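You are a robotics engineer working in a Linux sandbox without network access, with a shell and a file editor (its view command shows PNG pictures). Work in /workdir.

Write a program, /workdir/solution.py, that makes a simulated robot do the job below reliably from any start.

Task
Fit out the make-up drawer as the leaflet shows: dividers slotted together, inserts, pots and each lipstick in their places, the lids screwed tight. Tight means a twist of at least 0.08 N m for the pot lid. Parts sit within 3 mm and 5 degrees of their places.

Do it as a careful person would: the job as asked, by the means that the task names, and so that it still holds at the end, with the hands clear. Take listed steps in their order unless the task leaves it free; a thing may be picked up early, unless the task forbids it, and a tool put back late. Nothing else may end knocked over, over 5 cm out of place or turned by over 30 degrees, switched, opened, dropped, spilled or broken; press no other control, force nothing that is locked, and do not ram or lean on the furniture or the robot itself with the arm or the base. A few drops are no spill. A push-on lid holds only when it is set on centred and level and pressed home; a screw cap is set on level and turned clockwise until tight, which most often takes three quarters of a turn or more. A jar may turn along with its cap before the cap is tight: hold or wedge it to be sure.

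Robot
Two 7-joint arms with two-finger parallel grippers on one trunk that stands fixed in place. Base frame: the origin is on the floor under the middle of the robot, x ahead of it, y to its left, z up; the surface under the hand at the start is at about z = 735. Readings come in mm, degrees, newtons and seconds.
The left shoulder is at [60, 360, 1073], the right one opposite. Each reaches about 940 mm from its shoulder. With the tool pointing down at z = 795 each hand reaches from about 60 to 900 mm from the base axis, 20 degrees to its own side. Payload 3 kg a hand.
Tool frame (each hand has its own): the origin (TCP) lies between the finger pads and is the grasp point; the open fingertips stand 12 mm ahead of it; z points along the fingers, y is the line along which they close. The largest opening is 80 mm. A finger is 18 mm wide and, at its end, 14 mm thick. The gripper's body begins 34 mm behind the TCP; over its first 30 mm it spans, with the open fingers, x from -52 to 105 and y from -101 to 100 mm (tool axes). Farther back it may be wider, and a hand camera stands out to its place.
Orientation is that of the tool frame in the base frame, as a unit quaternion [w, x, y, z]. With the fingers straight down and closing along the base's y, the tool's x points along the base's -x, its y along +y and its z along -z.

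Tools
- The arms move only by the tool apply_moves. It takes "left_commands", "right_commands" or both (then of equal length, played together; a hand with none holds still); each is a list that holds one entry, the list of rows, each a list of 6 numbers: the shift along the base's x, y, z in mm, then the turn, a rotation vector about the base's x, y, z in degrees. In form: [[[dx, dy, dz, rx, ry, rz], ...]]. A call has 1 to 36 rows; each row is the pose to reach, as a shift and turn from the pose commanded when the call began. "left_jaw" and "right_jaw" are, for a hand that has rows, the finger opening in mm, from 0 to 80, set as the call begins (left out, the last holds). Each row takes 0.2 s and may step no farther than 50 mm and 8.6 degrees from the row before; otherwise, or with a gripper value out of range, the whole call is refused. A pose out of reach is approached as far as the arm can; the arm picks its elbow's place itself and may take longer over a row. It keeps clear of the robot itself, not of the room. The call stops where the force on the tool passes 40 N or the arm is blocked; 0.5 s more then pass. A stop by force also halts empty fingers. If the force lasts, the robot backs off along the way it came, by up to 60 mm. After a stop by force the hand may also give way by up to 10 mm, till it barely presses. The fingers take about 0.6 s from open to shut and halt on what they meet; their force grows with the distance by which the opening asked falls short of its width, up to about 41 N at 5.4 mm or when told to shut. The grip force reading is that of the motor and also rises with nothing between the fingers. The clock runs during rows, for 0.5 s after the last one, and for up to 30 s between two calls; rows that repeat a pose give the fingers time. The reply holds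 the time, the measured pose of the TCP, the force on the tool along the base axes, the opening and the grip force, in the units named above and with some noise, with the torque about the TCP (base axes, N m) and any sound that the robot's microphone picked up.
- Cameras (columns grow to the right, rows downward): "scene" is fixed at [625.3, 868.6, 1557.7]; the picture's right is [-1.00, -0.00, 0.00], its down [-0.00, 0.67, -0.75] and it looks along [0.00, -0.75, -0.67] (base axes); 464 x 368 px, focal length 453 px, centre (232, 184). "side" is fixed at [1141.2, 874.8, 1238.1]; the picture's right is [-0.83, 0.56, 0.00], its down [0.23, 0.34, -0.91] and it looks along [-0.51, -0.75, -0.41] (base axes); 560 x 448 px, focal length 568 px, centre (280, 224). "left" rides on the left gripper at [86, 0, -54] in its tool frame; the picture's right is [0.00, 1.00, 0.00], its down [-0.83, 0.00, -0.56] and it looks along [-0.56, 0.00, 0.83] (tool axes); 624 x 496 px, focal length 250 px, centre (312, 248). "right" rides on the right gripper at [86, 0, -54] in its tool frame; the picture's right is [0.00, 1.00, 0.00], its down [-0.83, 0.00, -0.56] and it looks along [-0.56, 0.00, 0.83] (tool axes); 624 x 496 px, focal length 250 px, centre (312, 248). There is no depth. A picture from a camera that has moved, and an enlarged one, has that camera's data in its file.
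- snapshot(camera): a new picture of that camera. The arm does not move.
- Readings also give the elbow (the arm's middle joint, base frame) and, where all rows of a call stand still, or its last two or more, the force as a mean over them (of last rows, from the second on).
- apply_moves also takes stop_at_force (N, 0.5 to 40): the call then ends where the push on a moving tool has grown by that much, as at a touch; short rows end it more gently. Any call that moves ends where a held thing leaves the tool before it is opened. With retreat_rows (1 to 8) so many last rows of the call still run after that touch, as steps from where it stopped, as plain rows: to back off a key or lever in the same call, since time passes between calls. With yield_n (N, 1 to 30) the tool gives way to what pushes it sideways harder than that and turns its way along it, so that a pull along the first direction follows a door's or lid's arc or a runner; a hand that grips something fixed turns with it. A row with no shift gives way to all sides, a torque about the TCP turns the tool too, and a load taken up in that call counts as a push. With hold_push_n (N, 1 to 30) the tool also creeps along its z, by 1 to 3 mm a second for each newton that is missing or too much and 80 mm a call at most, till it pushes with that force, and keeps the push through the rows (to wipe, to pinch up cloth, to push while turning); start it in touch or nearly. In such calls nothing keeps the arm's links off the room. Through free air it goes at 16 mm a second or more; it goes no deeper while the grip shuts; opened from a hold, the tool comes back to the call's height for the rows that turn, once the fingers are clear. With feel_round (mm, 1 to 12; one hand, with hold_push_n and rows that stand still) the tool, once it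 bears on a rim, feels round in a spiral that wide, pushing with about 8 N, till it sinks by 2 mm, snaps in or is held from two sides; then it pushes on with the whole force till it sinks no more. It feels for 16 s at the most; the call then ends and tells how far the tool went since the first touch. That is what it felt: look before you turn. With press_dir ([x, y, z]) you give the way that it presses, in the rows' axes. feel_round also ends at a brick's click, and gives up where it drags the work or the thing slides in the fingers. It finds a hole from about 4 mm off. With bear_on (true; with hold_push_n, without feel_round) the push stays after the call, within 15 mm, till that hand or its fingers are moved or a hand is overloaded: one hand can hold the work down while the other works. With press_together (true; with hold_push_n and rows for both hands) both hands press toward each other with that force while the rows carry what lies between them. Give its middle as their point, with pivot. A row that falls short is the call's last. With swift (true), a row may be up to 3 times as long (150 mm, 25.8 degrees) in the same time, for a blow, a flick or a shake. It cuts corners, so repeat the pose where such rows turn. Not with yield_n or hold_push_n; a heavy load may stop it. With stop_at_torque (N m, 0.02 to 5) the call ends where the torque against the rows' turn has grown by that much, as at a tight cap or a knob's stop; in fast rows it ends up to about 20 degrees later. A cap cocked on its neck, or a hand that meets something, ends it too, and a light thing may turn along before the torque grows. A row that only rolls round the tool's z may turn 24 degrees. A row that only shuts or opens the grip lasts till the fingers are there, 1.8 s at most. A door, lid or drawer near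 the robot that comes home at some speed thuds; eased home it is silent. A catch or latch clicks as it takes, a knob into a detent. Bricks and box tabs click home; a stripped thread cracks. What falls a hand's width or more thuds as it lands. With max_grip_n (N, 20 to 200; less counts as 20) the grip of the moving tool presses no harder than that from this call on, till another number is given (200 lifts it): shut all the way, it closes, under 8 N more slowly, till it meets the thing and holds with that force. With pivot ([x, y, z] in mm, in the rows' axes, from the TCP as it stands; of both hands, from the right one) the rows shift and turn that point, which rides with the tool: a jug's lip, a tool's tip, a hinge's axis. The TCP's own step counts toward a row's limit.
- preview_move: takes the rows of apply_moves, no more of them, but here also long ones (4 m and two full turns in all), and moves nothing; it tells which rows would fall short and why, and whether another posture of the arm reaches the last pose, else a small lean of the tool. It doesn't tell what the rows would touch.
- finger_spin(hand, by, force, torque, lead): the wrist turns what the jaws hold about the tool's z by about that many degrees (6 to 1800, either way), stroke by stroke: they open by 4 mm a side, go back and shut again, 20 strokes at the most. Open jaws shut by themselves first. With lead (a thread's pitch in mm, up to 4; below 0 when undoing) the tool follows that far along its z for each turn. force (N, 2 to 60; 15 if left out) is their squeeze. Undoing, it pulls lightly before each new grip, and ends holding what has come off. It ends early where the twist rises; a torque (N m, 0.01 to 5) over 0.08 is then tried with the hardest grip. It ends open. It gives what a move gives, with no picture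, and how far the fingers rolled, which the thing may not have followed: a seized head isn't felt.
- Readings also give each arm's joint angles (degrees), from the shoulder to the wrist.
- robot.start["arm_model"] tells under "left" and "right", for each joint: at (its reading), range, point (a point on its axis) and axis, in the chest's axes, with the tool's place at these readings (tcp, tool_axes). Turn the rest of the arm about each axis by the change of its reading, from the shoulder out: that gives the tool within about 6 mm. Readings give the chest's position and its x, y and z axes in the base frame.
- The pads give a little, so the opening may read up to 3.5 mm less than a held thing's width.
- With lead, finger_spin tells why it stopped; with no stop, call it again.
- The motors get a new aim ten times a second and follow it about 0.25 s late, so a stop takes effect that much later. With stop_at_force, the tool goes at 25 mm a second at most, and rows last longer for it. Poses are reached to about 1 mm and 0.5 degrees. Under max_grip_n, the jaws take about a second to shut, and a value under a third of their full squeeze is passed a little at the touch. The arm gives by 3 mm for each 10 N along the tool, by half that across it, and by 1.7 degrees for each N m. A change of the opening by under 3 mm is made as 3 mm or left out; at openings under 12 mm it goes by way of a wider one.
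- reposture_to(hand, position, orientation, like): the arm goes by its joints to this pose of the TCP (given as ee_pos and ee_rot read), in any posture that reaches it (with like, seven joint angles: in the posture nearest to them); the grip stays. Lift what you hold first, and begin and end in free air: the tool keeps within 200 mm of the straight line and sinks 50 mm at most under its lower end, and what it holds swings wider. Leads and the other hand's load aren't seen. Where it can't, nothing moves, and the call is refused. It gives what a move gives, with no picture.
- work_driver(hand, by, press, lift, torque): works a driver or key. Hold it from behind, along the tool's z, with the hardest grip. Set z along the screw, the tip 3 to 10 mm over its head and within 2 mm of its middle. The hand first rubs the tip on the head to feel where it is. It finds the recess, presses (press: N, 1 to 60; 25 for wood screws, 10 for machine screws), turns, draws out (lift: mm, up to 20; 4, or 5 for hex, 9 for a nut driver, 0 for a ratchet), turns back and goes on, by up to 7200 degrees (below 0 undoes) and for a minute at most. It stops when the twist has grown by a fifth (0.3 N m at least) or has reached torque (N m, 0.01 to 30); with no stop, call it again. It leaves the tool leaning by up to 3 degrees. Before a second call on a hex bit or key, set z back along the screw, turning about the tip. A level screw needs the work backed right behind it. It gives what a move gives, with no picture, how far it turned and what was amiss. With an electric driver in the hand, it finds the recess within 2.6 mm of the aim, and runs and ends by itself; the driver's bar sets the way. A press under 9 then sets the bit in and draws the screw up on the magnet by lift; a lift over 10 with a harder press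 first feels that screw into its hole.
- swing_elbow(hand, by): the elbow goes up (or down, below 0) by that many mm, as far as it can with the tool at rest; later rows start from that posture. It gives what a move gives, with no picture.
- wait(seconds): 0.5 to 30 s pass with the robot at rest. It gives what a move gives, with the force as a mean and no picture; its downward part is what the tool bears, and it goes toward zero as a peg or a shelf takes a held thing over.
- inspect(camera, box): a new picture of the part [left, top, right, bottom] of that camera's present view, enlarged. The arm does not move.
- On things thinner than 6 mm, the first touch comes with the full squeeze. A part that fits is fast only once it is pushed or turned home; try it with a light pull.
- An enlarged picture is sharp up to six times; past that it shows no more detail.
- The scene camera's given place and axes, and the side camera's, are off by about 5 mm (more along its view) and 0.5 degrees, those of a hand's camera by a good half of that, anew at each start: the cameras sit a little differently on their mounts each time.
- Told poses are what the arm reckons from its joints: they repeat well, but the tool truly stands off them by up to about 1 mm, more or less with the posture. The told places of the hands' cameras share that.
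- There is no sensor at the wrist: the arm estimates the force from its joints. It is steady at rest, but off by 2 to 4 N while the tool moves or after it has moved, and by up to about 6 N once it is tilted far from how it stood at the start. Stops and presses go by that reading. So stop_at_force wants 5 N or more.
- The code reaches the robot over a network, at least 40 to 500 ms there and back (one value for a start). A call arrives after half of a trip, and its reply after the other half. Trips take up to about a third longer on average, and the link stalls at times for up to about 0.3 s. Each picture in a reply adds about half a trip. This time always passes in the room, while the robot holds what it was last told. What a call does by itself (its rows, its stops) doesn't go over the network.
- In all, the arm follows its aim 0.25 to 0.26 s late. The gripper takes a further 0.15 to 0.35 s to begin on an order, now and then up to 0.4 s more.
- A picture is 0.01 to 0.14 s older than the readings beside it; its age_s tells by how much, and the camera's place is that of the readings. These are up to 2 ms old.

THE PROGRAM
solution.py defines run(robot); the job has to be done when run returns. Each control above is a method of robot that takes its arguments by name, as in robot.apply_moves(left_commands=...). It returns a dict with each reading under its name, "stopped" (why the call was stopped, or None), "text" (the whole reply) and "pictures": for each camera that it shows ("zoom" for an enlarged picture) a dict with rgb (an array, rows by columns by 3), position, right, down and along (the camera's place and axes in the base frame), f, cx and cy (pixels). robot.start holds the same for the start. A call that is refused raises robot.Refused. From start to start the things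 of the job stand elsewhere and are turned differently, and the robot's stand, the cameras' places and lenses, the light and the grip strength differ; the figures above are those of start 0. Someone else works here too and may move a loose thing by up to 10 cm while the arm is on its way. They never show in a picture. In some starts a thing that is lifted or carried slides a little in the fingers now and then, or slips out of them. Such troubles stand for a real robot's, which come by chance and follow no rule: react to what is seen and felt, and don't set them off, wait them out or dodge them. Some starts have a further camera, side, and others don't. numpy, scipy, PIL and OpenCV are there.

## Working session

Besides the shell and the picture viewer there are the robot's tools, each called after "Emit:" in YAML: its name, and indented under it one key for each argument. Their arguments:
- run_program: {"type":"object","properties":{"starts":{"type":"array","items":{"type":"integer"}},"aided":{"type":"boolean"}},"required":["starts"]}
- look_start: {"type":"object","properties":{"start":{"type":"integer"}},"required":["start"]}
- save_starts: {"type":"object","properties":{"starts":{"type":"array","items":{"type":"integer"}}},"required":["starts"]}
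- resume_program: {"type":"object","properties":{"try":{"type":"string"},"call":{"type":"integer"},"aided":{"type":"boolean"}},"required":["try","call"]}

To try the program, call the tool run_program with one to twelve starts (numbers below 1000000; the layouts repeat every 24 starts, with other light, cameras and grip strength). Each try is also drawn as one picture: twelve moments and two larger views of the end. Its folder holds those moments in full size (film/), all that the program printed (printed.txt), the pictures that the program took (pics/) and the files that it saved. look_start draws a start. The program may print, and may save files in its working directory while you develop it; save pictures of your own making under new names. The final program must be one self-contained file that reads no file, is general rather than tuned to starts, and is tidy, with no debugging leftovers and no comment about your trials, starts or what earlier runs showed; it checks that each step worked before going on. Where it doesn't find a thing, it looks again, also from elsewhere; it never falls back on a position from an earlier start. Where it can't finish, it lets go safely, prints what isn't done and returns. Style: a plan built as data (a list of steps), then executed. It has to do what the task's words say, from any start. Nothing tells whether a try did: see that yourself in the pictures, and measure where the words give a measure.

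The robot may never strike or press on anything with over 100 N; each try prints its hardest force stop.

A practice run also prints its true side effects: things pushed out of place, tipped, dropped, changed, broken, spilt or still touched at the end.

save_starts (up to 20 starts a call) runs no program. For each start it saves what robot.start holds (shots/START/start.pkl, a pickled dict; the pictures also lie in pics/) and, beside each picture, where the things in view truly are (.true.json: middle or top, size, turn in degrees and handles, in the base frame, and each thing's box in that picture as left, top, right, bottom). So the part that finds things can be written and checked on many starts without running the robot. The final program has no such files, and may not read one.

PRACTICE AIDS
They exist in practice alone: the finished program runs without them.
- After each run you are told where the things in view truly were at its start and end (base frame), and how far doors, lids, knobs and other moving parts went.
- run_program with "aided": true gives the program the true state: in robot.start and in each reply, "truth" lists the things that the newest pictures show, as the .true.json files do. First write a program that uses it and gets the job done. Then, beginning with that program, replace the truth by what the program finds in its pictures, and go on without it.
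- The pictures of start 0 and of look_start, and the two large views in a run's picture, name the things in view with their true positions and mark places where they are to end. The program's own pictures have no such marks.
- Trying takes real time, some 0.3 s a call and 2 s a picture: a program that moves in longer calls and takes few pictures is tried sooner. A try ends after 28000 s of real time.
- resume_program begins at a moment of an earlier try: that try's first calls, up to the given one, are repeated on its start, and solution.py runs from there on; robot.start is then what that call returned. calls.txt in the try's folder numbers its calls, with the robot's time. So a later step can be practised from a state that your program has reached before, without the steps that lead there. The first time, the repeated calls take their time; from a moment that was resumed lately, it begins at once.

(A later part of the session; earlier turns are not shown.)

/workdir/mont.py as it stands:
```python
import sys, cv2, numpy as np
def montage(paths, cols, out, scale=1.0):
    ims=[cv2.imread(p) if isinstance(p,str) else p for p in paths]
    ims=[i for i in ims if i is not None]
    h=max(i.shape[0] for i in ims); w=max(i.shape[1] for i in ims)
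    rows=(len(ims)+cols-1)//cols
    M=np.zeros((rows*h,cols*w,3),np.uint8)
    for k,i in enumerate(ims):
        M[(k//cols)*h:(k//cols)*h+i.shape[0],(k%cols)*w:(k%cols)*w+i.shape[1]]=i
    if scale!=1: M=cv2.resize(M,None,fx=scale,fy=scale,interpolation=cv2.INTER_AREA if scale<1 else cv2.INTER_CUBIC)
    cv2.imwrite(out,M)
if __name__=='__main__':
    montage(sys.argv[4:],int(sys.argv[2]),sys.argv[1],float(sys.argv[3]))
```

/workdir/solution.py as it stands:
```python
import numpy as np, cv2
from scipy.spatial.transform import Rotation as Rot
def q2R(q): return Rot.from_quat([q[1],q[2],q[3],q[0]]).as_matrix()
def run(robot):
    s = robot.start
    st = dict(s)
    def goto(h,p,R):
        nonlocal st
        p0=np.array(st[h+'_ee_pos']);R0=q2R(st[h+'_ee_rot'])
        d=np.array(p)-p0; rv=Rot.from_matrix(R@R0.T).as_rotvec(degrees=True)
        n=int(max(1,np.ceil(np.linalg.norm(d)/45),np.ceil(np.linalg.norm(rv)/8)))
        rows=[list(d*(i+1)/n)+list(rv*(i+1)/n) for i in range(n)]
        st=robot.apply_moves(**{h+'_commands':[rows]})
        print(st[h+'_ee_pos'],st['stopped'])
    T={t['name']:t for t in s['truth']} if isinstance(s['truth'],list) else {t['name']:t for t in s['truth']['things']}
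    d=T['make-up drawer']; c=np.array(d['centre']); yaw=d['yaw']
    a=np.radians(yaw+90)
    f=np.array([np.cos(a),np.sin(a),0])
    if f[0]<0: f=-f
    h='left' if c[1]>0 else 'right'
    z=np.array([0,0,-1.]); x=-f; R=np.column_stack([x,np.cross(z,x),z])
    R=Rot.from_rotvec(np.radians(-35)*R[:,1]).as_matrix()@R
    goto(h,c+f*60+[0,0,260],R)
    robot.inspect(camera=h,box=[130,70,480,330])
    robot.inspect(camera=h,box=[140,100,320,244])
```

Emit:
run_program:
  starts: [0,1,2,3,4,5,6,7,8,9,10,11]
  aided: true

```text
start 0: the program ran to its end; ended at 3 s after 3 calls; force stops 0; side effects: none; picture: runs/006_start0/film.png
truly, at the start (base frame, mm): make-up drawer middle [658.0, 58.0, 769.0], turned -132.0 degrees; long divider middle [947.0, 310.0, 759.0], turned -47.0 degrees; long divider middle [922.0, 286.0, 759.0], turned -47.0 degrees; short divider middle [896.0, 263.0, 759.0], turned -47.0 degrees; short divider middle [870.0, 239.0, 759.0], turned -47.0 degrees; short divider middle [844.0, 215.0, 759.0], turned -47.0 degrees; lipstick stand middle [587.0, -165.0, 755.0], turned -116.0 degrees; ring pad middle [653.0, -245.0, 755.0], turned 143.0 degrees; pin caddy middle [482.0, -65.0, 754.0], turned 116.0 degrees; red lipstick middle [410.0, -90.0, 760.0], turned 60.0 degrees; orange lipstick middle [551.0, 196.0, 760.0], turned 70.0 degrees; black lipstick middle [346.0, -8.0, 760.0], turned -85.0 degrees; blue lipstick middle [489.0, 146.0, 760.0], turned -112.0 degrees; square pot middle [302.0, -64.0, 753.0], turned 133.0 degrees; square pot middle [442.0, -151.0, 753.0], turned -148.0 degrees; square pot middle [496.0, -216.0, 753.0], turned 152.0 degrees
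truly, at the end (base frame, mm): make-up drawer middle [658.0, 58.0, 769.0], turned -132.0 degrees; long divider middle [947.0, 310.0, 759.0], turned -47.0 degrees; long divider middle [922.0, 286.0, 759.0], turned -47.0 degrees; short divider middle [896.0, 263.0, 759.0], turned -47.0 degrees; short divider middle [870.0, 239.0, 759.0], turned -47.0 degrees; short divider middle [844.0, 215.0, 759.0], turned -47.0 degrees; lipstick stand middle [587.0, -165.0, 755.0], turned -116.0 degrees; ring pad middle [653.0, -245.0, 755.0], turned 143.0 degrees; pin caddy middle [482.0, -65.0, 754.0], turned 116.0 degrees; red lipstick middle [410.0, -90.0, 760.0], turned 60.0 degrees; orange lipstick middle [551.0, 196.0, 760.0], turned 70.0 degrees; black lipstick middle [346.0, -8.0, 760.0], turned -85.0 degrees; blue lipstick middle [489.0, 146.0, 760.0], turned -112.0 degrees; square pot middle [302.0, -64.0, 753.0], turned 133.0 degrees; square pot middle [442.0, -151.0, 753.0], turned -148.0 degrees; square pot middle [496.0, -216.0, 753.0], turned 152.0 degrees
[702.8, 18.0, 1029.1] None

start 1: the program ran to its end; ended at 2 s after 3 calls; force stops 0; side effects: none; picture: runs/006_start1/film.png
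truly, at the start (base frame, mm): make-up drawer middle [691.0, 53.0, 769.0], turned -134.0 degrees; long divider middle [896.0, 332.0, 759.0], turned -53.0 degrees; long divider middle [868.0, 311.0, 759.0], turned -53.0 degrees; short divider middle [840.0, 290.0, 759.0], turned -53.0 degrees; short divider middle [812.0, 269.0, 759.0], turned -53.0 degrees; short divider middle [784.0, 248.0, 759.0], turned -53.0 degrees; lipstick stand middle [615.0, -161.0, 755.0], turned -153.0 degrees; ring pad middle [520.0, -136.0, 755.0], turned -145.0 degrees; pin caddy middle [453.0, -40.0, 754.0], turned -137.0 degrees; red lipstick middle [510.0, 127.0, 760.0], turned -113.0 degrees; orange lipstick middle [332.0, -90.0, 760.0], turned 151.0 degrees; black lipstick middle [378.0, 72.0, 760.0], turned 82.0 degrees; blue lipstick middle [663.0, -301.0, 760.0], turned 72.0 degrees; square pot middle [365.0, -24.0, 753.0], turned 50.0 degrees; square pot middle [379.0, -132.0, 753.0], turned -134.0 degrees; square pot middle [450.0, -185.0, 753.0], turned -133.0 degrees
truly, at the end (base frame, mm): make-up drawer middle [691.0, 53.0, 769.0], turned -134.0 degrees; long divider middle [896.0, 332.0, 759.0], turned -53.0 degrees; long divider middle [868.0, 311.0, 759.0], turned -53.0 degrees; short divider middle [840.0, 290.0, 759.0], turned -53.0 degrees; short divider middle [812.0, 269.0, 759.0], turned -53.0 degrees; short divider middle [784.0, 248.0, 759.0], turned -53.0 degrees; lipstick stand middle [615.0, -161.0, 755.0], turned -153.0 degrees; ring pad middle [520.0, -136.0, 755.0], turned -145.0 degrees; pin caddy middle [453.0, -40.0, 754.0], turned -137.0 degrees; red lipstick middle [510.0, 127.0, 760.0], turned -113.0 degrees; orange lipstick middle [332.0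, -90.0, 760.0], turned 151.0 degrees; black lipstick middle [378.0, 72.0, 760.0], turned 82.0 degrees; blue lipstick middle [663.0, -301.0, 760.0], turned 72.0 degrees; square pot middle [365.0, -24.0, 753.0], turned 50.0 degrees; square pot middle [379.0, -132.0, 753.0], turned -134.0 degrees; square pot middle [450.0, -185.0, 753.0], turned -133.0 degrees
[734.6, 12.4, 1028.8] None

start 2: the program ran to its end; ended at 4 s after 3 calls; force stops 0; side effects: none; picture: runs/006_start2/film.png
truly, at the start (base frame, mm): make-up drawer middle [559.0, -492.0, 769.0], turned -176.0 degrees; long divider middle [901.0, -555.0, 759.0], turned -100.0 degrees; long divider middle [867.0, -549.0, 759.0], turned -100.0 degrees; short divider middle [832.0, -543.0, 759.0], turned -100.0 degrees; short divider middle [798.0, -536.0, 759.0], turned -100.0 degrees; short divider middle [763.0, -530.0, 759.0], turned -100.0 degrees; lipstick stand middle [324.0, -757.0, 755.0], turned 103.0 degrees; ring pad middle [329.0, -494.0, 755.0], turned 82.0 degrees; pin caddy middle [345.0, -379.0, 754.0], turned -167.0 degrees; red lipstick middle [486.0, -302.0, 760.0], turned -73.0 degrees; orange lipstick middle [564.0, -292.0, 760.0], turned 84.0 degrees; black lipstick middle [344.0, -616.0, 760.0], turned 115.0 degrees; blue lipstick middle [204.0, -254.0, 760.0], turned -83.0 degrees; square pot middle [255.0, -318.0, 753.0], turned 122.0 degrees; square pot middle [264.0, -411.0, 753.0], turned 174.0 degrees; square pot middle [236.0, -486.0, 753.0], turned 179.0 degrees
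truly, at the end (base frame, mm): make-up drawer middle [559.0, -492.0, 769.0], turned -176.0 degrees; long divider middle [901.0, -555.0, 759.0], turned -100.0 degrees; long divider middle [867.0, -549.0, 759.0], turned -100.0 degrees; short divider middle [832.0, -543.0, 759.0], turned -100.0 degrees; short divider middle [798.0, -536.0, 759.0], turned -100.0 degrees; short divider middle [763.0, -530.0, 759.0], turned -100.0 degrees; lipstick stand middle [324.0, -757.0, 755.0], turned 103.0 degrees; ring pad middle [329.0, -494.0, 755.0], turned 82.0 degrees; pin caddy middle [345.0, -379.0, 754.0], turned -167.0 degrees; red lipstick middle [486.0, -302.0, 760.0], turned -73.0 degrees; orange lipstick middle [564.0, -292.0, 760.0], turned 84.0 degrees; black lipstick middle [344.0, -616.0, 760.0], turned 115.0 degrees; blue lipstick middle [204.0, -254.0, 760.0], turned -83.0 degrees; square pot middle [255.0, -318.0, 753.0], turned 122.0 degrees; square pot middle [264.0, -411.0, 753.0], turned 174.0 degrees; square pot middle [236.0, -486.0, 753.0], turned 179.0 degrees
[563.2, -551.5, 1028.9] None

start 3: the program ran to its end; ended at 4 s after 3 calls; force stops 0; side effects: none; picture: runs/006_start3/film.png
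truly, at the start (base frame, mm): make-up drawer middle [671.0, 132.0, 769.0], turned -135.0 degrees; long divider middle [852.0, 446.0, 759.0], turned -27.0 degrees; long divider middle [836.0, 415.0, 759.0], turned -27.0 degrees; short divider middle [820.0, 384.0, 759.0], turned -27.0 degrees; short divider middle [804.0, 353.0, 759.0], turned -27.0 degrees; short divider middle [789.0, 322.0, 759.0], turned -27.0 degrees; lipstick stand middle [659.0, -288.0, 755.0], turned -39.0 degrees; ring pad middle [476.0, -107.0, 755.0], turned -63.0 degrees; pin caddy middle [390.0, 99.0, 754.0], turned -126.0 degrees; red lipstick middle [528.0, 224.0, 760.0], turned -14.0 degrees; orange lipstick middle [641.0, -128.0, 760.0], turned -98.0 degrees; black lipstick middle [593.0, -81.0, 760.0], turned -99.0 degrees; blue lipstick middle [407.0, 187.0, 760.0], turned -126.0 degrees; square pot middle [324.0, 47.0, 753.0], turned -53.0 degrees; square pot middle [491.0, 10.0, 753.0], turned -125.0 degrees; square pot middle [371.0, -40.0, 753.0], turned -139.0 degrees
truly, at the end (base frame, mm): make-up drawer middle [671.0, 132.0, 769.0], turned -135.0 degrees; long divider middle [852.0, 446.0, 759.0], turned -27.0 degrees; long divider middle [836.0, 415.0, 759.0], turned -27.0 degrees; short divider middle [820.0, 384.0, 759.0], turned -27.0 degrees; short divider middle [804.0, 353.0, 759.0], turned -27.0 degrees; short divider middle [789.0, 322.0, 759.0], turned -27.0 degrees; lipstick stand middle [659.0, -288.0, 755.0], turned -39.0 degrees; ring pad middle [476.0, -107.0, 755.0], turned -63.0 degrees; pin caddy middle [390.0, 99.0, 754.0], turned -126.0 degrees; red lipstick middle [528.0, 224.0, 760.0], turned -14.0 degrees; orange lipstick middle [641.0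, -128.0, 760.0], turned -98.0 degrees; black lipstick middle [593.0, -81.0, 760.0], turned -99.0 degrees; blue lipstick middle [407.0, 187.0, 760.0], turned -126.0 degrees; square pot middle [324.0, 47.0, 753.0], turned -53.0 degrees; square pot middle [491.0, 10.0, 753.0], turned -125.0 degrees; square pot middle [371.0, -40.0, 753.0], turned -139.0 degrees
[713.2, 90.0, 1029.3] None

start 4: the program ran to its end; ended at 3 s after 3 calls; force stops 0; side effects: none; picture: runs/006_start4/film.png
truly, at the start (base frame, mm): make-up drawer middle [668.0, 105.0, 769.0], turned -139.0 degrees; long divider middle [931.0, 347.0, 759.0], turned -52.0 degrees; long divider middle [904.0, 326.0, 759.0], turned -52.0 degrees; short divider middle [876.0, 305.0, 759.0], turned -52.0 degrees; short divider middle [848.0, 284.0, 759.0], turned -52.0 degrees; short divider middle [820.0, 262.0, 759.0], turned -52.0 degrees; lipstick stand middle [682.0, -152.0, 755.0], turned -151.0 degrees; ring pad middle [530.0, -53.0, 755.0], turned -147.0 degrees; pin caddy middle [451.0, 33.0, 754.0], turned -133.0 degrees; red lipstick middle [385.0, 135.0, 760.0], turned -154.0 degrees; orange lipstick middle [646.0, 329.0, 760.0], turned 60.0 degrees; black lipstick middle [455.0, 134.0, 760.0], turned -91.0 degrees; blue lipstick middle [390.0, 80.0, 760.0], turned 118.0 degrees; square pot middle [332.0, 19.0, 753.0], turned -104.0 degrees; square pot middle [403.0, -36.0, 753.0], turned -145.0 degrees; square pot middle [463.0, -134.0, 753.0], turned 120.0 degrees
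truly, at the end (base frame, mm): make-up drawer middle [668.0, 105.0, 769.0], turned -139.0 degrees; long divider middle [931.0, 347.0, 759.0], turned -52.0 degrees; long divider middle [904.0, 326.0, 759.0], turned -52.0 degrees; short divider middle [876.0, 305.0, 759.0], turned -52.0 degrees; short divider middle [848.0, 284.0, 759.0], turned -52.0 degrees; short divider middle [820.0, 262.0, 759.0], turned -52.0 degrees; lipstick stand middle [682.0, -152.0, 755.0], turned -151.0 degrees; ring pad middle [530.0, -53.0, 755.0], turned -147.0 degrees; pin caddy middle [451.0, 33.0, 754.0], turned -133.0 degrees; red lipstick middle [385.0, 135.0, 760.0], turned -154.0 degrees; orange lipstick middle [646.0, 329.0, 760.0], turned 60.0 degrees; black lipstick middle [455.0, 134.0, 760.0], turned -91.0 degrees; blue lipstick middle [390.0, 80.0, 760.0], turned 118.0 degrees; square pot middle [332.0, 19.0, 753.0], turned -104.0 degrees; square pot middle [403.0, -36.0, 753.0], turned -145.0 degrees; square pot middle [463.0, -134.0, 753.0], turned 120.0 degrees
[707.2, 59.3, 1029.1] None

start 5: the program ran to its end; ended at 3 s after 3 calls; force stops 0; side effects: none; picture: runs/006_start5/film.png
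truly, at the start (base frame, mm): make-up drawer middle [671.0, -9.0, 769.0], turned -135.0 degrees; long divider middle [915.0, 269.0, 759.0], turned -54.0 degrees; long divider middle [887.0, 249.0, 759.0], turned -54.0 degrees; short divider middle [858.0, 228.0, 759.0], turned -54.0 degrees; short divider middle [830.0, 207.0, 759.0], turned -54.0 degrees; short divider middle [802.0, 186.0, 759.0], turned -54.0 degrees; lipstick stand middle [598.0, -229.0, 755.0], turned 144.0 degrees; ring pad middle [474.0, -221.0, 755.0], turned 23.0 degrees; pin caddy middle [477.0, -96.0, 754.0], turned 150.0 degrees; red lipstick middle [391.0, -98.0, 760.0], turned 14.0 degrees; orange lipstick middle [436.0, -140.0, 760.0], turned 119.0 degrees; black lipstick middle [359.0, -69.0, 760.0], turned -145.0 degrees; blue lipstick middle [423.0, -45.0, 760.0], turned 123.0 degrees; square pot middle [305.0, -89.0, 753.0], turned -43.0 degrees; square pot middle [367.0, -165.0, 753.0], turned 32.0 degrees; square pot middle [538.0, -286.0, 753.0], turned -38.0 degrees
truly, at the end (base frame, mm): make-up drawer middle [671.0, -9.0, 769.0], turned -135.0 degrees; long divider middle [915.0, 269.0, 759.0], turned -54.0 degrees; long divider middle [887.0, 249.0, 759.0], turned -54.0 degrees; short divider middle [858.0, 228.0, 759.0], turned -54.0 degrees; short divider middle [830.0, 207.0, 759.0], turned -54.0 degrees; short divider middle [802.0, 186.0, 759.0], turned -54.0 degrees; lipstick stand middle [598.0, -229.0, 755.0], turned 144.0 degrees; ring pad middle [474.0, -221.0, 755.0], turned 23.0 degrees; pin caddy middle [477.0, -96.0, 754.0], turned 150.0 degrees; red lipstick middle [391.0, -98.0, 760.0], turned 14.0 degrees; orange lipstick middle [436.0, -140.0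, 760.0], turned 119.0 degrees; black lipstick middle [359.0, -69.0, 760.0], turned -145.0 degrees; blue lipstick middle [423.0, -45.0, 760.0], turned 123.0 degrees; square pot middle [305.0, -89.0, 753.0], turned -43.0 degrees; square pot middle [367.0, -165.0, 753.0], turned 32.0 degrees; square pot middle [538.0, -286.0, 753.0], turned -38.0 degrees
[713.3, -50.1, 1029.1] None

start 6: the program ran to its end; ended at 3 s after 3 calls; force stops 0; side effects: none; picture: runs/006_start6/film.png
truly, at the start (base frame, mm): make-up drawer middle [622.0, 460.0, 769.0], turned -84.0 degrees; long divider middle [613.0, 801.0, 759.0], turned -7.0 degrees; long divider middle [609.0, 766.0, 759.0], turned -7.0 degrees; short divider middle [604.0, 731.0, 759.0], turned -7.0 degrees; short divider middle [600.0, 697.0, 759.0], turned -7.0 degrees; short divider middle [596.0, 662.0, 759.0], turned -7.0 degrees; lipstick stand middle [690.0, 246.0, 755.0], turned -90.0 degrees; ring pad middle [615.0, 233.0, 755.0], turned -86.0 degrees; pin caddy middle [504.0, 232.0, 754.0], turned -82.0 degrees; red lipstick middle [401.0, 189.0, 760.0], turned 63.0 degrees; orange lipstick middle [444.0, 254.0, 760.0], turned -158.0 degrees; black lipstick middle [438.0, 158.0, 760.0], turned 79.0 degrees; blue lipstick middle [418.0, 384.0, 760.0], turned 73.0 degrees; square pot middle [377.0, 121.0, 753.0], turned 174.0 degrees; square pot middle [515.0, 141.0, 753.0], turned 70.0 degrees; square pot middle [766.0, 200.0, 753.0], turned -164.0 degrees
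truly, at the end (base frame, mm): make-up drawer middle [622.0, 460.0, 769.0], turned -84.0 degrees; long divider middle [613.0, 801.0, 759.0], turned -7.0 degrees; long divider middle [609.0, 766.0, 759.0], turned -7.0 degrees; short divider middle [604.0, 731.0, 759.0], turned -7.0 degrees; short divider middle [600.0, 697.0, 759.0], turned -7.0 degrees; short divider middle [596.0, 662.0, 759.0], turned -7.0 degrees; lipstick stand middle [690.0, 246.0, 755.0], turned -90.0 degrees; ring pad middle [615.0, 233.0, 755.0], turned -86.0 degrees; pin caddy middle [504.0, 232.0, 754.0], turned -82.0 degrees; red lipstick middle [401.0, 189.0, 760.0], turned 63.0 degrees; orange lipstick middle [444.0, 254.0, 760.0], turned -158.0 degrees; black lipstick middle [438.0, 158.0, 760.0], turned 79.0 degrees; blue lipstick middle [418.0, 384.0, 760.0], turned 73.0 degrees; square pot middle [377.0, 121.0, 753.0], turned 174.0 degrees; square pot middle [515.0, 141.0, 753.0], turned 70.0 degrees; square pot middle [766.0, 200.0, 753.0], turned -164.0 degrees
[681.5, 466.0, 1029.9] None

start 7: the program ran to its end; ended at 3 s after 3 calls; force stops 0; side effects: none; picture: runs/006_start7/film.png
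truly, at the start (base frame, mm): make-up drawer middle [692.0, 17.0, 769.0], turned -134.0 degrees; long divider middle [858.0, 346.0, 759.0], turned -31.0 degrees; long divider middle [841.0, 316.0, 759.0], turned -31.0 degrees; short divider middle [823.0, 285.0, 759.0], turned -31.0 degrees; short divider middle [805.0, 255.0, 759.0], turned -31.0 degrees; short divider middle [787.0, 225.0, 759.0], turned -31.0 degrees; lipstick stand middle [651.0, -242.0, 755.0], turned -38.0 degrees; ring pad middle [534.0, -104.0, 755.0], turned -133.0 degrees; pin caddy middle [467.0, -49.0, 754.0], turned -135.0 degrees; red lipstick middle [455.0, 42.0, 760.0], turned 161.0 degrees; orange lipstick middle [649.0, 202.0, 760.0], turned -96.0 degrees; black lipstick middle [294.0, -87.0, 760.0], turned -59.0 degrees; blue lipstick middle [410.0, 0.0, 760.0], turned 84.0 degrees; square pot middle [352.0, -44.0, 753.0], turned -103.0 degrees; square pot middle [409.0, -118.0, 753.0], turned 177.0 degrees; square pot middle [664.0, -344.0, 753.0], turned 140.0 degrees
truly, at the end (base frame, mm): make-up drawer middle [692.0, 17.0, 769.0], turned -134.0 degrees; long divider middle [858.0, 346.0, 759.0], turned -31.0 degrees; long divider middle [841.0, 316.0, 759.0], turned -31.0 degrees; short divider middle [823.0, 285.0, 759.0], turned -31.0 degrees; short divider middle [805.0, 255.0, 759.0], turned -31.0 degrees; short divider middle [787.0, 225.0, 759.0], turned -31.0 degrees; lipstick stand middle [651.0, -242.0, 755.0], turned -38.0 degrees; ring pad middle [534.0, -104.0, 755.0], turned -133.0 degrees; pin caddy middle [467.0, -49.0, 754.0], turned -135.0 degrees; red lipstick middle [455.0, 42.0, 760.0], turned 161.0 degrees; orange lipstick middle [649.0, 202.0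, 760.0], turned -96.0 degrees; black lipstick middle [294.0, -87.0, 760.0], turned -59.0 degrees; blue lipstick middle [410.0, 0.0, 760.0], turned 84.0 degrees; square pot middle [352.0, -44.0, 753.0], turned -103.0 degrees; square pot middle [409.0, -118.0, 753.0], turned 177.0 degrees; square pot middle [664.0, -344.0, 753.0], turned 140.0 degrees
[734.7, -24.3, 1029.3] None

start 8: the program ran to its end; ended at 4 s after 3 calls; force stops 0; side effects: none; picture: runs/006_start8/film.png
truly, at the start (base frame, mm): make-up drawer middle [671.0, 62.0, 769.0], turned -135.0 degrees; long divider middle [944.0, 258.0, 759.0], turned -57.0 degrees; long divider middle [914.0, 239.0, 759.0], turned -57.0 degrees; short divider middle [885.0, 220.0, 759.0], turned -57.0 degrees; short divider middle [855.0, 201.0, 759.0], turned -57.0 degrees; short divider middle [826.0, 182.0, 759.0], turned -57.0 degrees; lipstick stand middle [664.0, -223.0, 755.0], turned 69.0 degrees; ring pad middle [397.0, -117.0, 755.0], turned -58.0 degrees; pin caddy middle [530.0, -111.0, 754.0], turned -171.0 degrees; red lipstick middle [330.0, 38.0, 760.0], turned -164.0 degrees; orange lipstick middle [436.0, -3.0, 760.0], turned -135.0 degrees; black lipstick middle [493.0, -19.0, 760.0], turned 68.0 degrees; blue lipstick middle [405.0, 66.0, 760.0], turned -18.0 degrees; square pot middle [307.0, -38.0, 753.0], turned -166.0 degrees; square pot middle [522.0, -229.0, 753.0], turned 37.0 degrees; square pot middle [441.0, -193.0, 753.0], turned -124.0 degrees
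truly, at the end (base frame, mm): make-up drawer middle [671.0, 62.0, 769.0], turned -135.0 degrees; long divider middle [944.0, 258.0, 759.0], turned -57.0 degrees; long divider middle [914.0, 239.0, 759.0], turned -57.0 degrees; short divider middle [885.0, 220.0, 759.0], turned -57.0 degrees; short divider middle [855.0, 201.0, 759.0], turned -57.0 degrees; short divider middle [826.0, 182.0, 759.0], turned -57.0 degrees; lipstick stand middle [664.0, -223.0, 755.0], turned 69.0 degrees; ring pad middle [397.0, -117.0, 755.0], turned -58.0 degrees; pin caddy middle [530.0, -111.0, 754.0], turned -171.0 degrees; red lipstick middle [330.0, 38.0, 760.0], turned -164.0 degrees; orange lipstick middle [436.0, -3.0, 760.0], turned -135.0 degrees; black lipstick middle [493.0, -19.0, 760.0], turned 68.0 degrees; blue lipstick middle [405.0, 66.0, 760.0], turned -18.0 degrees; square pot middle [307.0, -38.0, 753.0], turned -166.0 degrees; square pot middle [522.0, -229.0, 753.0], turned 37.0 degrees; square pot middle [441.0, -193.0, 753.0], turned -124.0 degrees
[713.2, 19.5, 1028.9] None

start 9: the program ran to its end; ended at 3 s after 3 calls; force stops 0; side effects: none; picture: runs/006_start9/film.png
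truly, at the start (base frame, mm): make-up drawer middle [657.0, 39.0, 769.0], turned -135.0 degrees; long divider middle [909.0, 283.0, 759.0], turned -32.0 degrees; long divider middle [891.0, 253.0, 759.0], turned -32.0 degrees; short divider middle [873.0, 223.0, 759.0], turned -32.0 degrees; short divider middle [854.0, 193.0, 759.0], turned -32.0 degrees; short divider middle [836.0, 164.0, 759.0], turned -32.0 degrees; lipstick stand middle [591.0, -173.0, 755.0], turned -135.0 degrees; ring pad middle [509.0, -93.0, 755.0], turned -124.0 degrees; pin caddy middle [444.0, -42.0, 754.0], turned 56.0 degrees; red lipstick middle [379.0, 16.0, 760.0], turned -147.0 degrees; orange lipstick middle [641.0, 253.0, 760.0], turned 169.0 degrees; black lipstick middle [515.0, -186.0, 760.0], turned 98.0 degrees; blue lipstick middle [604.0, 298.0, 760.0], turned 44.0 degrees; square pot middle [346.0, -73.0, 753.0], turned 26.0 degrees; square pot middle [405.0, -131.0, 753.0], turned 122.0 degrees; square pot middle [648.0, -304.0, 753.0], turned -97.0 degrees
truly, at the end (base frame, mm): make-up drawer middle [657.0, 39.0, 769.0], turned -135.0 degrees; long divider middle [909.0, 283.0, 759.0], turned -32.0 degrees; long divider middle [891.0, 253.0, 759.0], turned -32.0 degrees; short divider middle [873.0, 223.0, 759.0], turned -32.0 degrees; short divider middle [854.0, 193.0, 759.0], turned -32.0 degrees; short divider middle [836.0, 164.0, 759.0], turned -32.0 degrees; lipstick stand middle [591.0, -173.0, 755.0], turned -135.0 degrees; ring pad middle [509.0, -93.0, 755.0], turned -124.0 degrees; pin caddy middle [444.0, -42.0, 754.0], turned 56.0 degrees; red lipstick middle [379.0, 16.0, 760.0], turned -147.0 degrees; orange lipstick middle [641.0, 253.0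, 760.0], turned 169.0 degrees; black lipstick middle [515.0, -186.0, 760.0], turned 98.0 degrees; blue lipstick middle [604.0, 298.0, 760.0], turned 44.0 degrees; square pot middle [346.0, -73.0, 753.0], turned 26.0 degrees; square pot middle [405.0, -131.0, 753.0], turned 122.0 degrees; square pot middle [648.0, -304.0, 753.0], turned -97.0 degrees
[699.1, -3.2, 1029.0] None

start 10: the program ran to its end; ended at 3 s after 3 calls; force stops 0; side effects: none; picture: runs/006_start10/film.png
truly, at the start (base frame, mm): make-up drawer middle [687.0, 43.0, 769.0], turned -139.0 degrees; long divider middle [864.0, 377.0, 759.0], turned -50.0 degrees; long divider middle [837.0, 354.0, 759.0], turned -50.0 degrees; short divider middle [810.0, 332.0, 759.0], turned -50.0 degrees; short divider middle [783.0, 309.0, 759.0], turned -50.0 degrees; short divider middle [756.0, 287.0, 759.0], turned -50.0 degrees; lipstick stand middle [597.0, -172.0, 755.0], turned 104.0 degrees; ring pad middle [529.0, -110.0, 755.0], turned -135.0 degrees; pin caddy middle [464.0, -63.0, 754.0], turned -140.0 degrees; red lipstick middle [263.0, -30.0, 760.0], turned 166.0 degrees; orange lipstick middle [646.0, -247.0, 760.0], turned -139.0 degrees; black lipstick middle [406.0, 115.0, 760.0], turned 172.0 degrees; blue lipstick middle [674.0, -281.0, 760.0], turned -126.0 degrees; square pot middle [335.0, -41.0, 753.0], turned -129.0 degrees; square pot middle [408.0, -122.0, 753.0], turned -136.0 degrees; square pot middle [469.0, -222.0, 753.0], turned -53.0 degrees
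truly, at the end (base frame, mm): make-up drawer middle [687.0, 43.0, 769.0], turned -139.0 degrees; long divider middle [864.0, 377.0, 759.0], turned -50.0 degrees; long divider middle [837.0, 354.0, 759.0], turned -50.0 degrees; short divider middle [810.0, 332.0, 759.0], turned -50.0 degrees; short divider middle [783.0, 309.0, 759.0], turned -50.0 degrees; short divider middle [756.0, 287.0, 759.0], turned -50.0 degrees; lipstick stand middle [597.0, -172.0, 755.0], turned 104.0 degrees; ring pad middle [529.0, -110.0, 755.0], turned -135.0 degrees; pin caddy middle [464.0, -63.0, 754.0], turned -140.0 degrees; red lipstick middle [263.0, -30.0, 760.0], turned 166.0 degrees; orange lipstick middle [646.0, -247.0, 760.0], turned -139.0 degrees; black lipstick middle [406.0, 115.0, 760.0], turned 172.0 degrees; blue lipstick middle [674.0, -281.0, 760.0], turned -126.0 degrees; square pot middle [335.0, -41.0, 753.0], turned -129.0 degrees; square pot middle [408.0, -122.0, 753.0], turned -136.0 degrees; square pot middle [469.0, -222.0, 753.0], turned -53.0 degrees
[726.4, -2.1, 1028.8] None

start 11: the program ran to its end; ended at 3 s after 3 calls; force stops 0; side effects: none; picture: runs/006_start11/film.png
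truly, at the start (base frame, mm): make-up drawer middle [687.0, 112.0, 769.0], turned -141.0 degrees; long divider middle [911.0, 383.0, 759.0], turned -34.0 degrees; long divider middle [891.0, 354.0, 759.0], turned -34.0 degrees; short divider middle [872.0, 325.0, 759.0], turned -34.0 degrees; short divider middle [852.0, 296.0, 759.0], turned -34.0 degrees; short divider middle [833.0, 266.0, 759.0], turned -34.0 degrees; lipstick stand middle [629.0, -222.0, 755.0], turned -49.0 degrees; ring pad middle [544.0, -61.0, 755.0], turned -146.0 degrees; pin caddy middle [469.0, 26.0, 754.0], turned -139.0 degrees; red lipstick middle [637.0, -126.0, 760.0], turned 115.0 degrees; orange lipstick middle [448.0, 121.0, 760.0], turned 27.0 degrees; black lipstick middle [353.0, -5.0, 760.0], turned -128.0 degrees; blue lipstick middle [383.0, 87.0, 760.0], turned -174.0 degrees; square pot middle [313.0, 45.0, 753.0], turned 148.0 degrees; square pot middle [404.0, -48.0, 753.0], turned -129.0 degrees; square pot middle [471.0, -99.0, 753.0], turned -132.0 degrees
truly, at the end (base frame, mm): make-up drawer middle [687.0, 112.0, 769.0], turned -141.0 degrees; long divider middle [911.0, 383.0, 759.0], turned -34.0 degrees; long divider middle [891.0, 354.0, 759.0], turned -34.0 degrees; short divider middle [872.0, 325.0, 759.0], turned -34.0 degrees; short divider middle [852.0, 296.0, 759.0], turned -34.0 degrees; short divider middle [833.0, 266.0, 759.0], turned -34.0 degrees; lipstick stand middle [629.0, -222.0, 755.0], turned -49.0 degrees; ring pad middle [544.0, -61.0, 755.0], turned -146.0 degrees; pin caddy middle [469.0, 26.0, 754.0], turned -139.0 degrees; red lipstick middle [637.0, -126.0, 760.0], turned 115.0 degrees; orange lipstick middle [448.0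, 121.0, 760.0], turned 27.0 degrees; black lipstick middle [353.0, -5.0, 760.0], turned -128.0 degrees; blue lipstick middle [383.0, 87.0, 760.0], turned -174.0 degrees; square pot middle [313.0, 45.0, 753.0], turned 148.0 degrees; square pot middle [404.0, -48.0, 753.0], turned -129.0 degrees; square pot middle [471.0, -99.0, 753.0], turned -132.0 degrees
[724.6, 65.4, 1029.2] None
```

```bash
cd /workdir; python3 - <<'E'
import cv2,glob
from mont import montage
fs=[f'runs/006_start{i}/pics/002_zoom.png' for i in range(12)]
montage([cv2.imread(f)[::-1,::-1][:420] for f in fs],3,'tmp/a.png')
E
```

```text
(no output)
```

View /workdir/tmp/a.png

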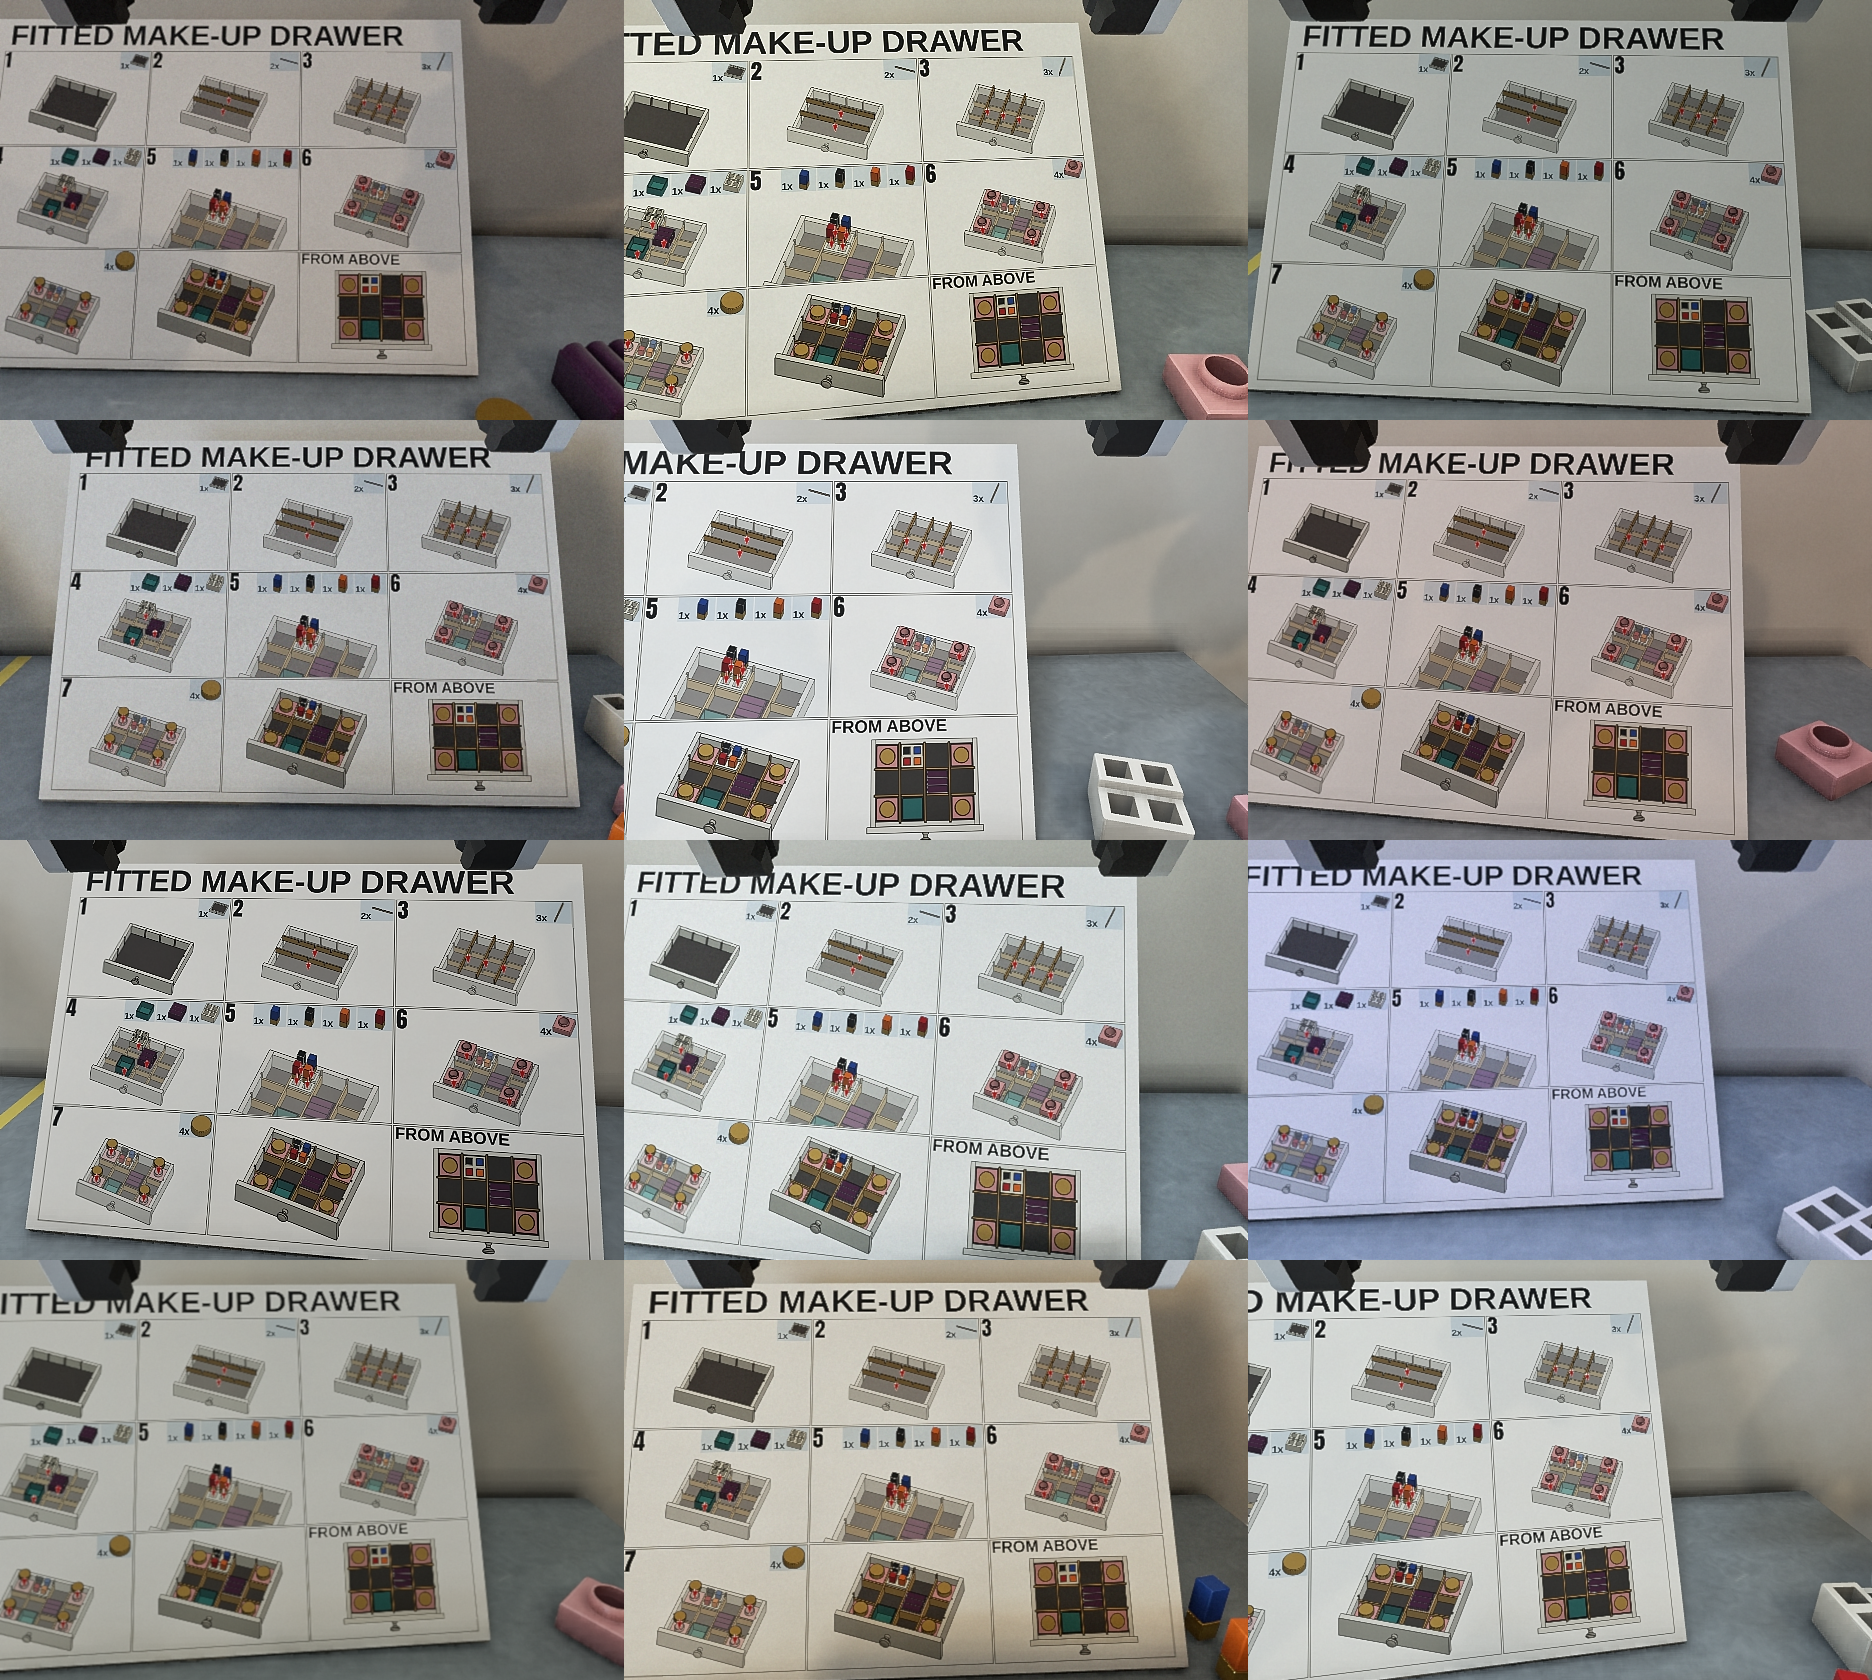

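```bash
cd /workdir; cat > explib.py <<'E'
import numpy as np, cv2, pickle
from scipy.spatial.transform import Rotation as Rot
def q2R(q): return Rot.from_quat([q[1],q[2],q[3],q[0]]).as_matrix()
CAMP=np.array([86.,0,-54]); CAMA=np.array([-0.563,0,0.8265])
def down(yaw):
    a=np.radians(yaw); f=np.array([np.cos(a),np.sin(a),0]); z=np.array([0,0,-1.]); x=-f
    return np.column_stack([x,np.cross(z,x),z])
def tilt(R,deg): return Rot.from_rotvec(np.radians(deg)*R[:,1]).as_matrix()@R
class X:
    def __init__(s,robot):
        s.r=robot; s.st=dict(robot.start); s.pics=[]
        t=robot.start.get('truth',[])
        s.T=t if isinstance(t,list) else t['things']
    def thing(s,n,k=0): return [t for t in s.T if t['name']==n][k]
    def goto(s,h,p,R,**kw):
        p0=np.array(s.st[h+'_ee_pos']);R0=q2R(s.st[h+'_ee_rot'])
        d=np.array(p)-p0; rv=Rot.from_matrix(R@R0.T).as_rotvec(degrees=True)
        n=int(max(1,np.ceil(np.linalg.norm(d)/45),np.ceil(np.linalg.norm(rv)/8)))
        rows=[list(d*(i+1)/n)+list(rv*(i+1)/n) for i in range(n)]+[list(d)+list(rv)]
        s.st=s.r.apply_moves(**{h+'_commands':[rows]},**kw)
        e=np.linalg.norm(np.array(s.st[h+'_ee_pos'])-p)
        if e>2 or s.st['stopped']: print('off',e,s.st['stopped'])
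    def aim(s,h,target,R,dist):
        s.goto(h,np.array(target)-R@CAMA*dist-R@CAMP,R)
    def zoom(s,h,target,half,tag=''):
        p=np.array(s.st[h+'_ee_pos']);R=q2R(s.st[h+'_ee_rot'])
        q=R.T@(np.array(target)-p)-CAMP
        z=q@CAMA; u=312+250*q[1]/z; v=248+250*(q@np.array([-0.8265,0,-0.563]))/z
        w=250*half/z
        r=s.r.inspect(camera=h,box=[int(max(0,u-w)),int(max(0,v-w*.795)),int(min(624,u+w)),int(min(496,v+w*.795))])
        pic=r['pictures']['zoom']; pic['tag']=tag; pic['tcp']=p; pic['R']=R; s.pics.append(pic); return pic
    def snap(s,h,tag=''):
        r=s.r.snapshot(camera=h); pic=r['pictures'][h]; pic['tag']=tag
        if h in('left','right'):
            pic['tcp']=np.array(s.st[h+'_ee_pos']);pic['R']=q2R(s.st[h+'_ee_rot'])
        s.pics.append(pic); return pic
E
cat > exp.py <<'E'
def run(robot):
    x=X(robot)
    d=x.thing('make-up drawer'); c=np.array(d['centre'])
    h='left'
    x.goto(h,c+[60,-10,260],tilt(down(-10),-35))
    for box in ([155,150,245,220],[255,140,345,210],[155,215,245,285],[255,205,345,275],[370,150,460,220]):
        robot.inspect(camera=h,box=box)
    x.goto('right',[400,-200,1050],down(0))
    for n in ['lipstick stand','ring pad','pin caddy','square pot','red lipstick']:
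        t=x.thing(n); p=np.array(t['centre'])
        x.aim(h,p,tilt(down(-10),-15),230); x.zoom(h,p,55)
    x.aim(h,[330,520,740],tilt(down(-10),-15),230); x.snap(h); x.zoom(h,[345,505,740],55)
    t=x.thing('short divider',1); p=np.array(t['centre'])
    x.aim(h,p,tilt(down(70),-15),260); x.zoom(h,p,150);x.zoom(h,p,70)
    x.aim(h,c,tilt(down(-10),30),300); x.zoom(h,c,170);x.zoom(h,c+[20,110,0],60)
E
cat explib.py exp.py > solution.py
```

```text
(no output)
```

Emit:
run_program:
  starts: [12]
  aided: true

```text
start 12: the program crashed; ended at 13 s after 20 calls; force stops 0; side effects: none; picture: runs/007_start12/film.png
truly, at the start (base frame, mm): make-up drawer middle [543.0, 454.0, 769.0], turned 80.0 degrees; long divider middle [567.0, 836.0, 759.0], turned 11.0 degrees; long divider middle [574.0, 801.0, 759.0], turned 11.0 degrees; short divider middle [580.0, 767.0, 759.0], turned 11.0 degrees; short divider middle [587.0, 733.0, 759.0], turned 11.0 degrees; short divider middle [594.0, 698.0, 759.0], turned 11.0 degrees; lipstick stand middle [665.0, 230.0, 755.0], turned 143.0 degrees; ring pad middle [552.0, 246.0, 755.0], turned -90.0 degrees; pin caddy middle [463.0, 238.0, 754.0], turned -85.0 degrees; red lipstick middle [337.0, 285.0, 760.0], turned -148.0 degrees; orange lipstick middle [371.0, 103.0, 760.0], turned -83.0 degrees; black lipstick middle [412.0, 120.0, 760.0], turned -177.0 degrees; blue lipstick middle [308.0, 396.0, 760.0], turned -113.0 degrees; square pot middle [373.0, 184.0, 753.0], turned -80.0 degrees; square pot middle [468.0, 154.0, 753.0], turned -99.0 degrees; square pot middle [544.0, 172.0, 753.0], turned -92.0 degrees
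truly, at the end (base frame, mm): make-up drawer middle [543.0, 454.0, 769.0], turned 80.0 degrees; long divider middle [567.0, 836.0, 759.0], turned 11.0 degrees; long divider middle [574.0, 801.0, 759.0], turned 11.0 degrees; short divider middle [580.0, 767.0, 759.0], turned 11.0 degrees; short divider middle [587.0, 733.0, 759.0], turned 11.0 degrees; short divider middle [594.0, 698.0, 759.0], turned 11.0 degrees; lipstick stand middle [665.0, 230.0, 755.0], turned 143.0 degrees; ring pad middle [552.0, 246.0, 755.0], turned -90.0 degrees; pin caddy middle [463.0, 238.0, 754.0], turned -85.0 degrees; red lipstick middle [337.0, 285.0, 760.0], turned -148.0 degrees; orange lipstick middle [371.0, 103.0, 760.0], turned -83.0 degrees; black lipstick middle [412.0, 120.0, 760.0], turned -177.0 degrees; blue lipstick middle [308.0, 396.0, 760.0], turned -113.0 degrees; square pot middle [373.0, 184.0, 753.0], turned -80.0 degrees; square pot middle [468.0, 154.0, 753.0], turned -99.0 degrees; square pot middle [544.0, 172.0, 753.0], turned -92.0 degrees
off 54.101833903271846 None
off 110.26770524411937 None
off 321.14302918287484 None
Traceback (most recent call last):
  File "solution.py", line 48, in run
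    x.aim(h,[330,520,740],tilt(down(-10),-15),230); x.snap(h); x.zoom(h,[345,505,740],55)
                                                               ~~~~~~^^^^^^^^^^^^^^^^^^^^
  File "solution.py", line 30, in zoom
    r=s.r.inspect(camera=h,box=[int(max(0,u-w)),int(max(0,v-w*.795)),int(min(624,u+w)),int(min(496,v+w*.795))])
Refused: 692 is not a number from 0 to 624
```

```bash
cd /workdir; python3 - <<'E'
import cv2,glob
from mont import montage
fs=sorted(glob.glob('runs/007_start12/pics/*zoom.png'))
print(len(fs))
montage([cv2.imread(f)[::-1,::-1] for f in fs[:9]],3,'tmp/a.png')
E
```

```text
10
```

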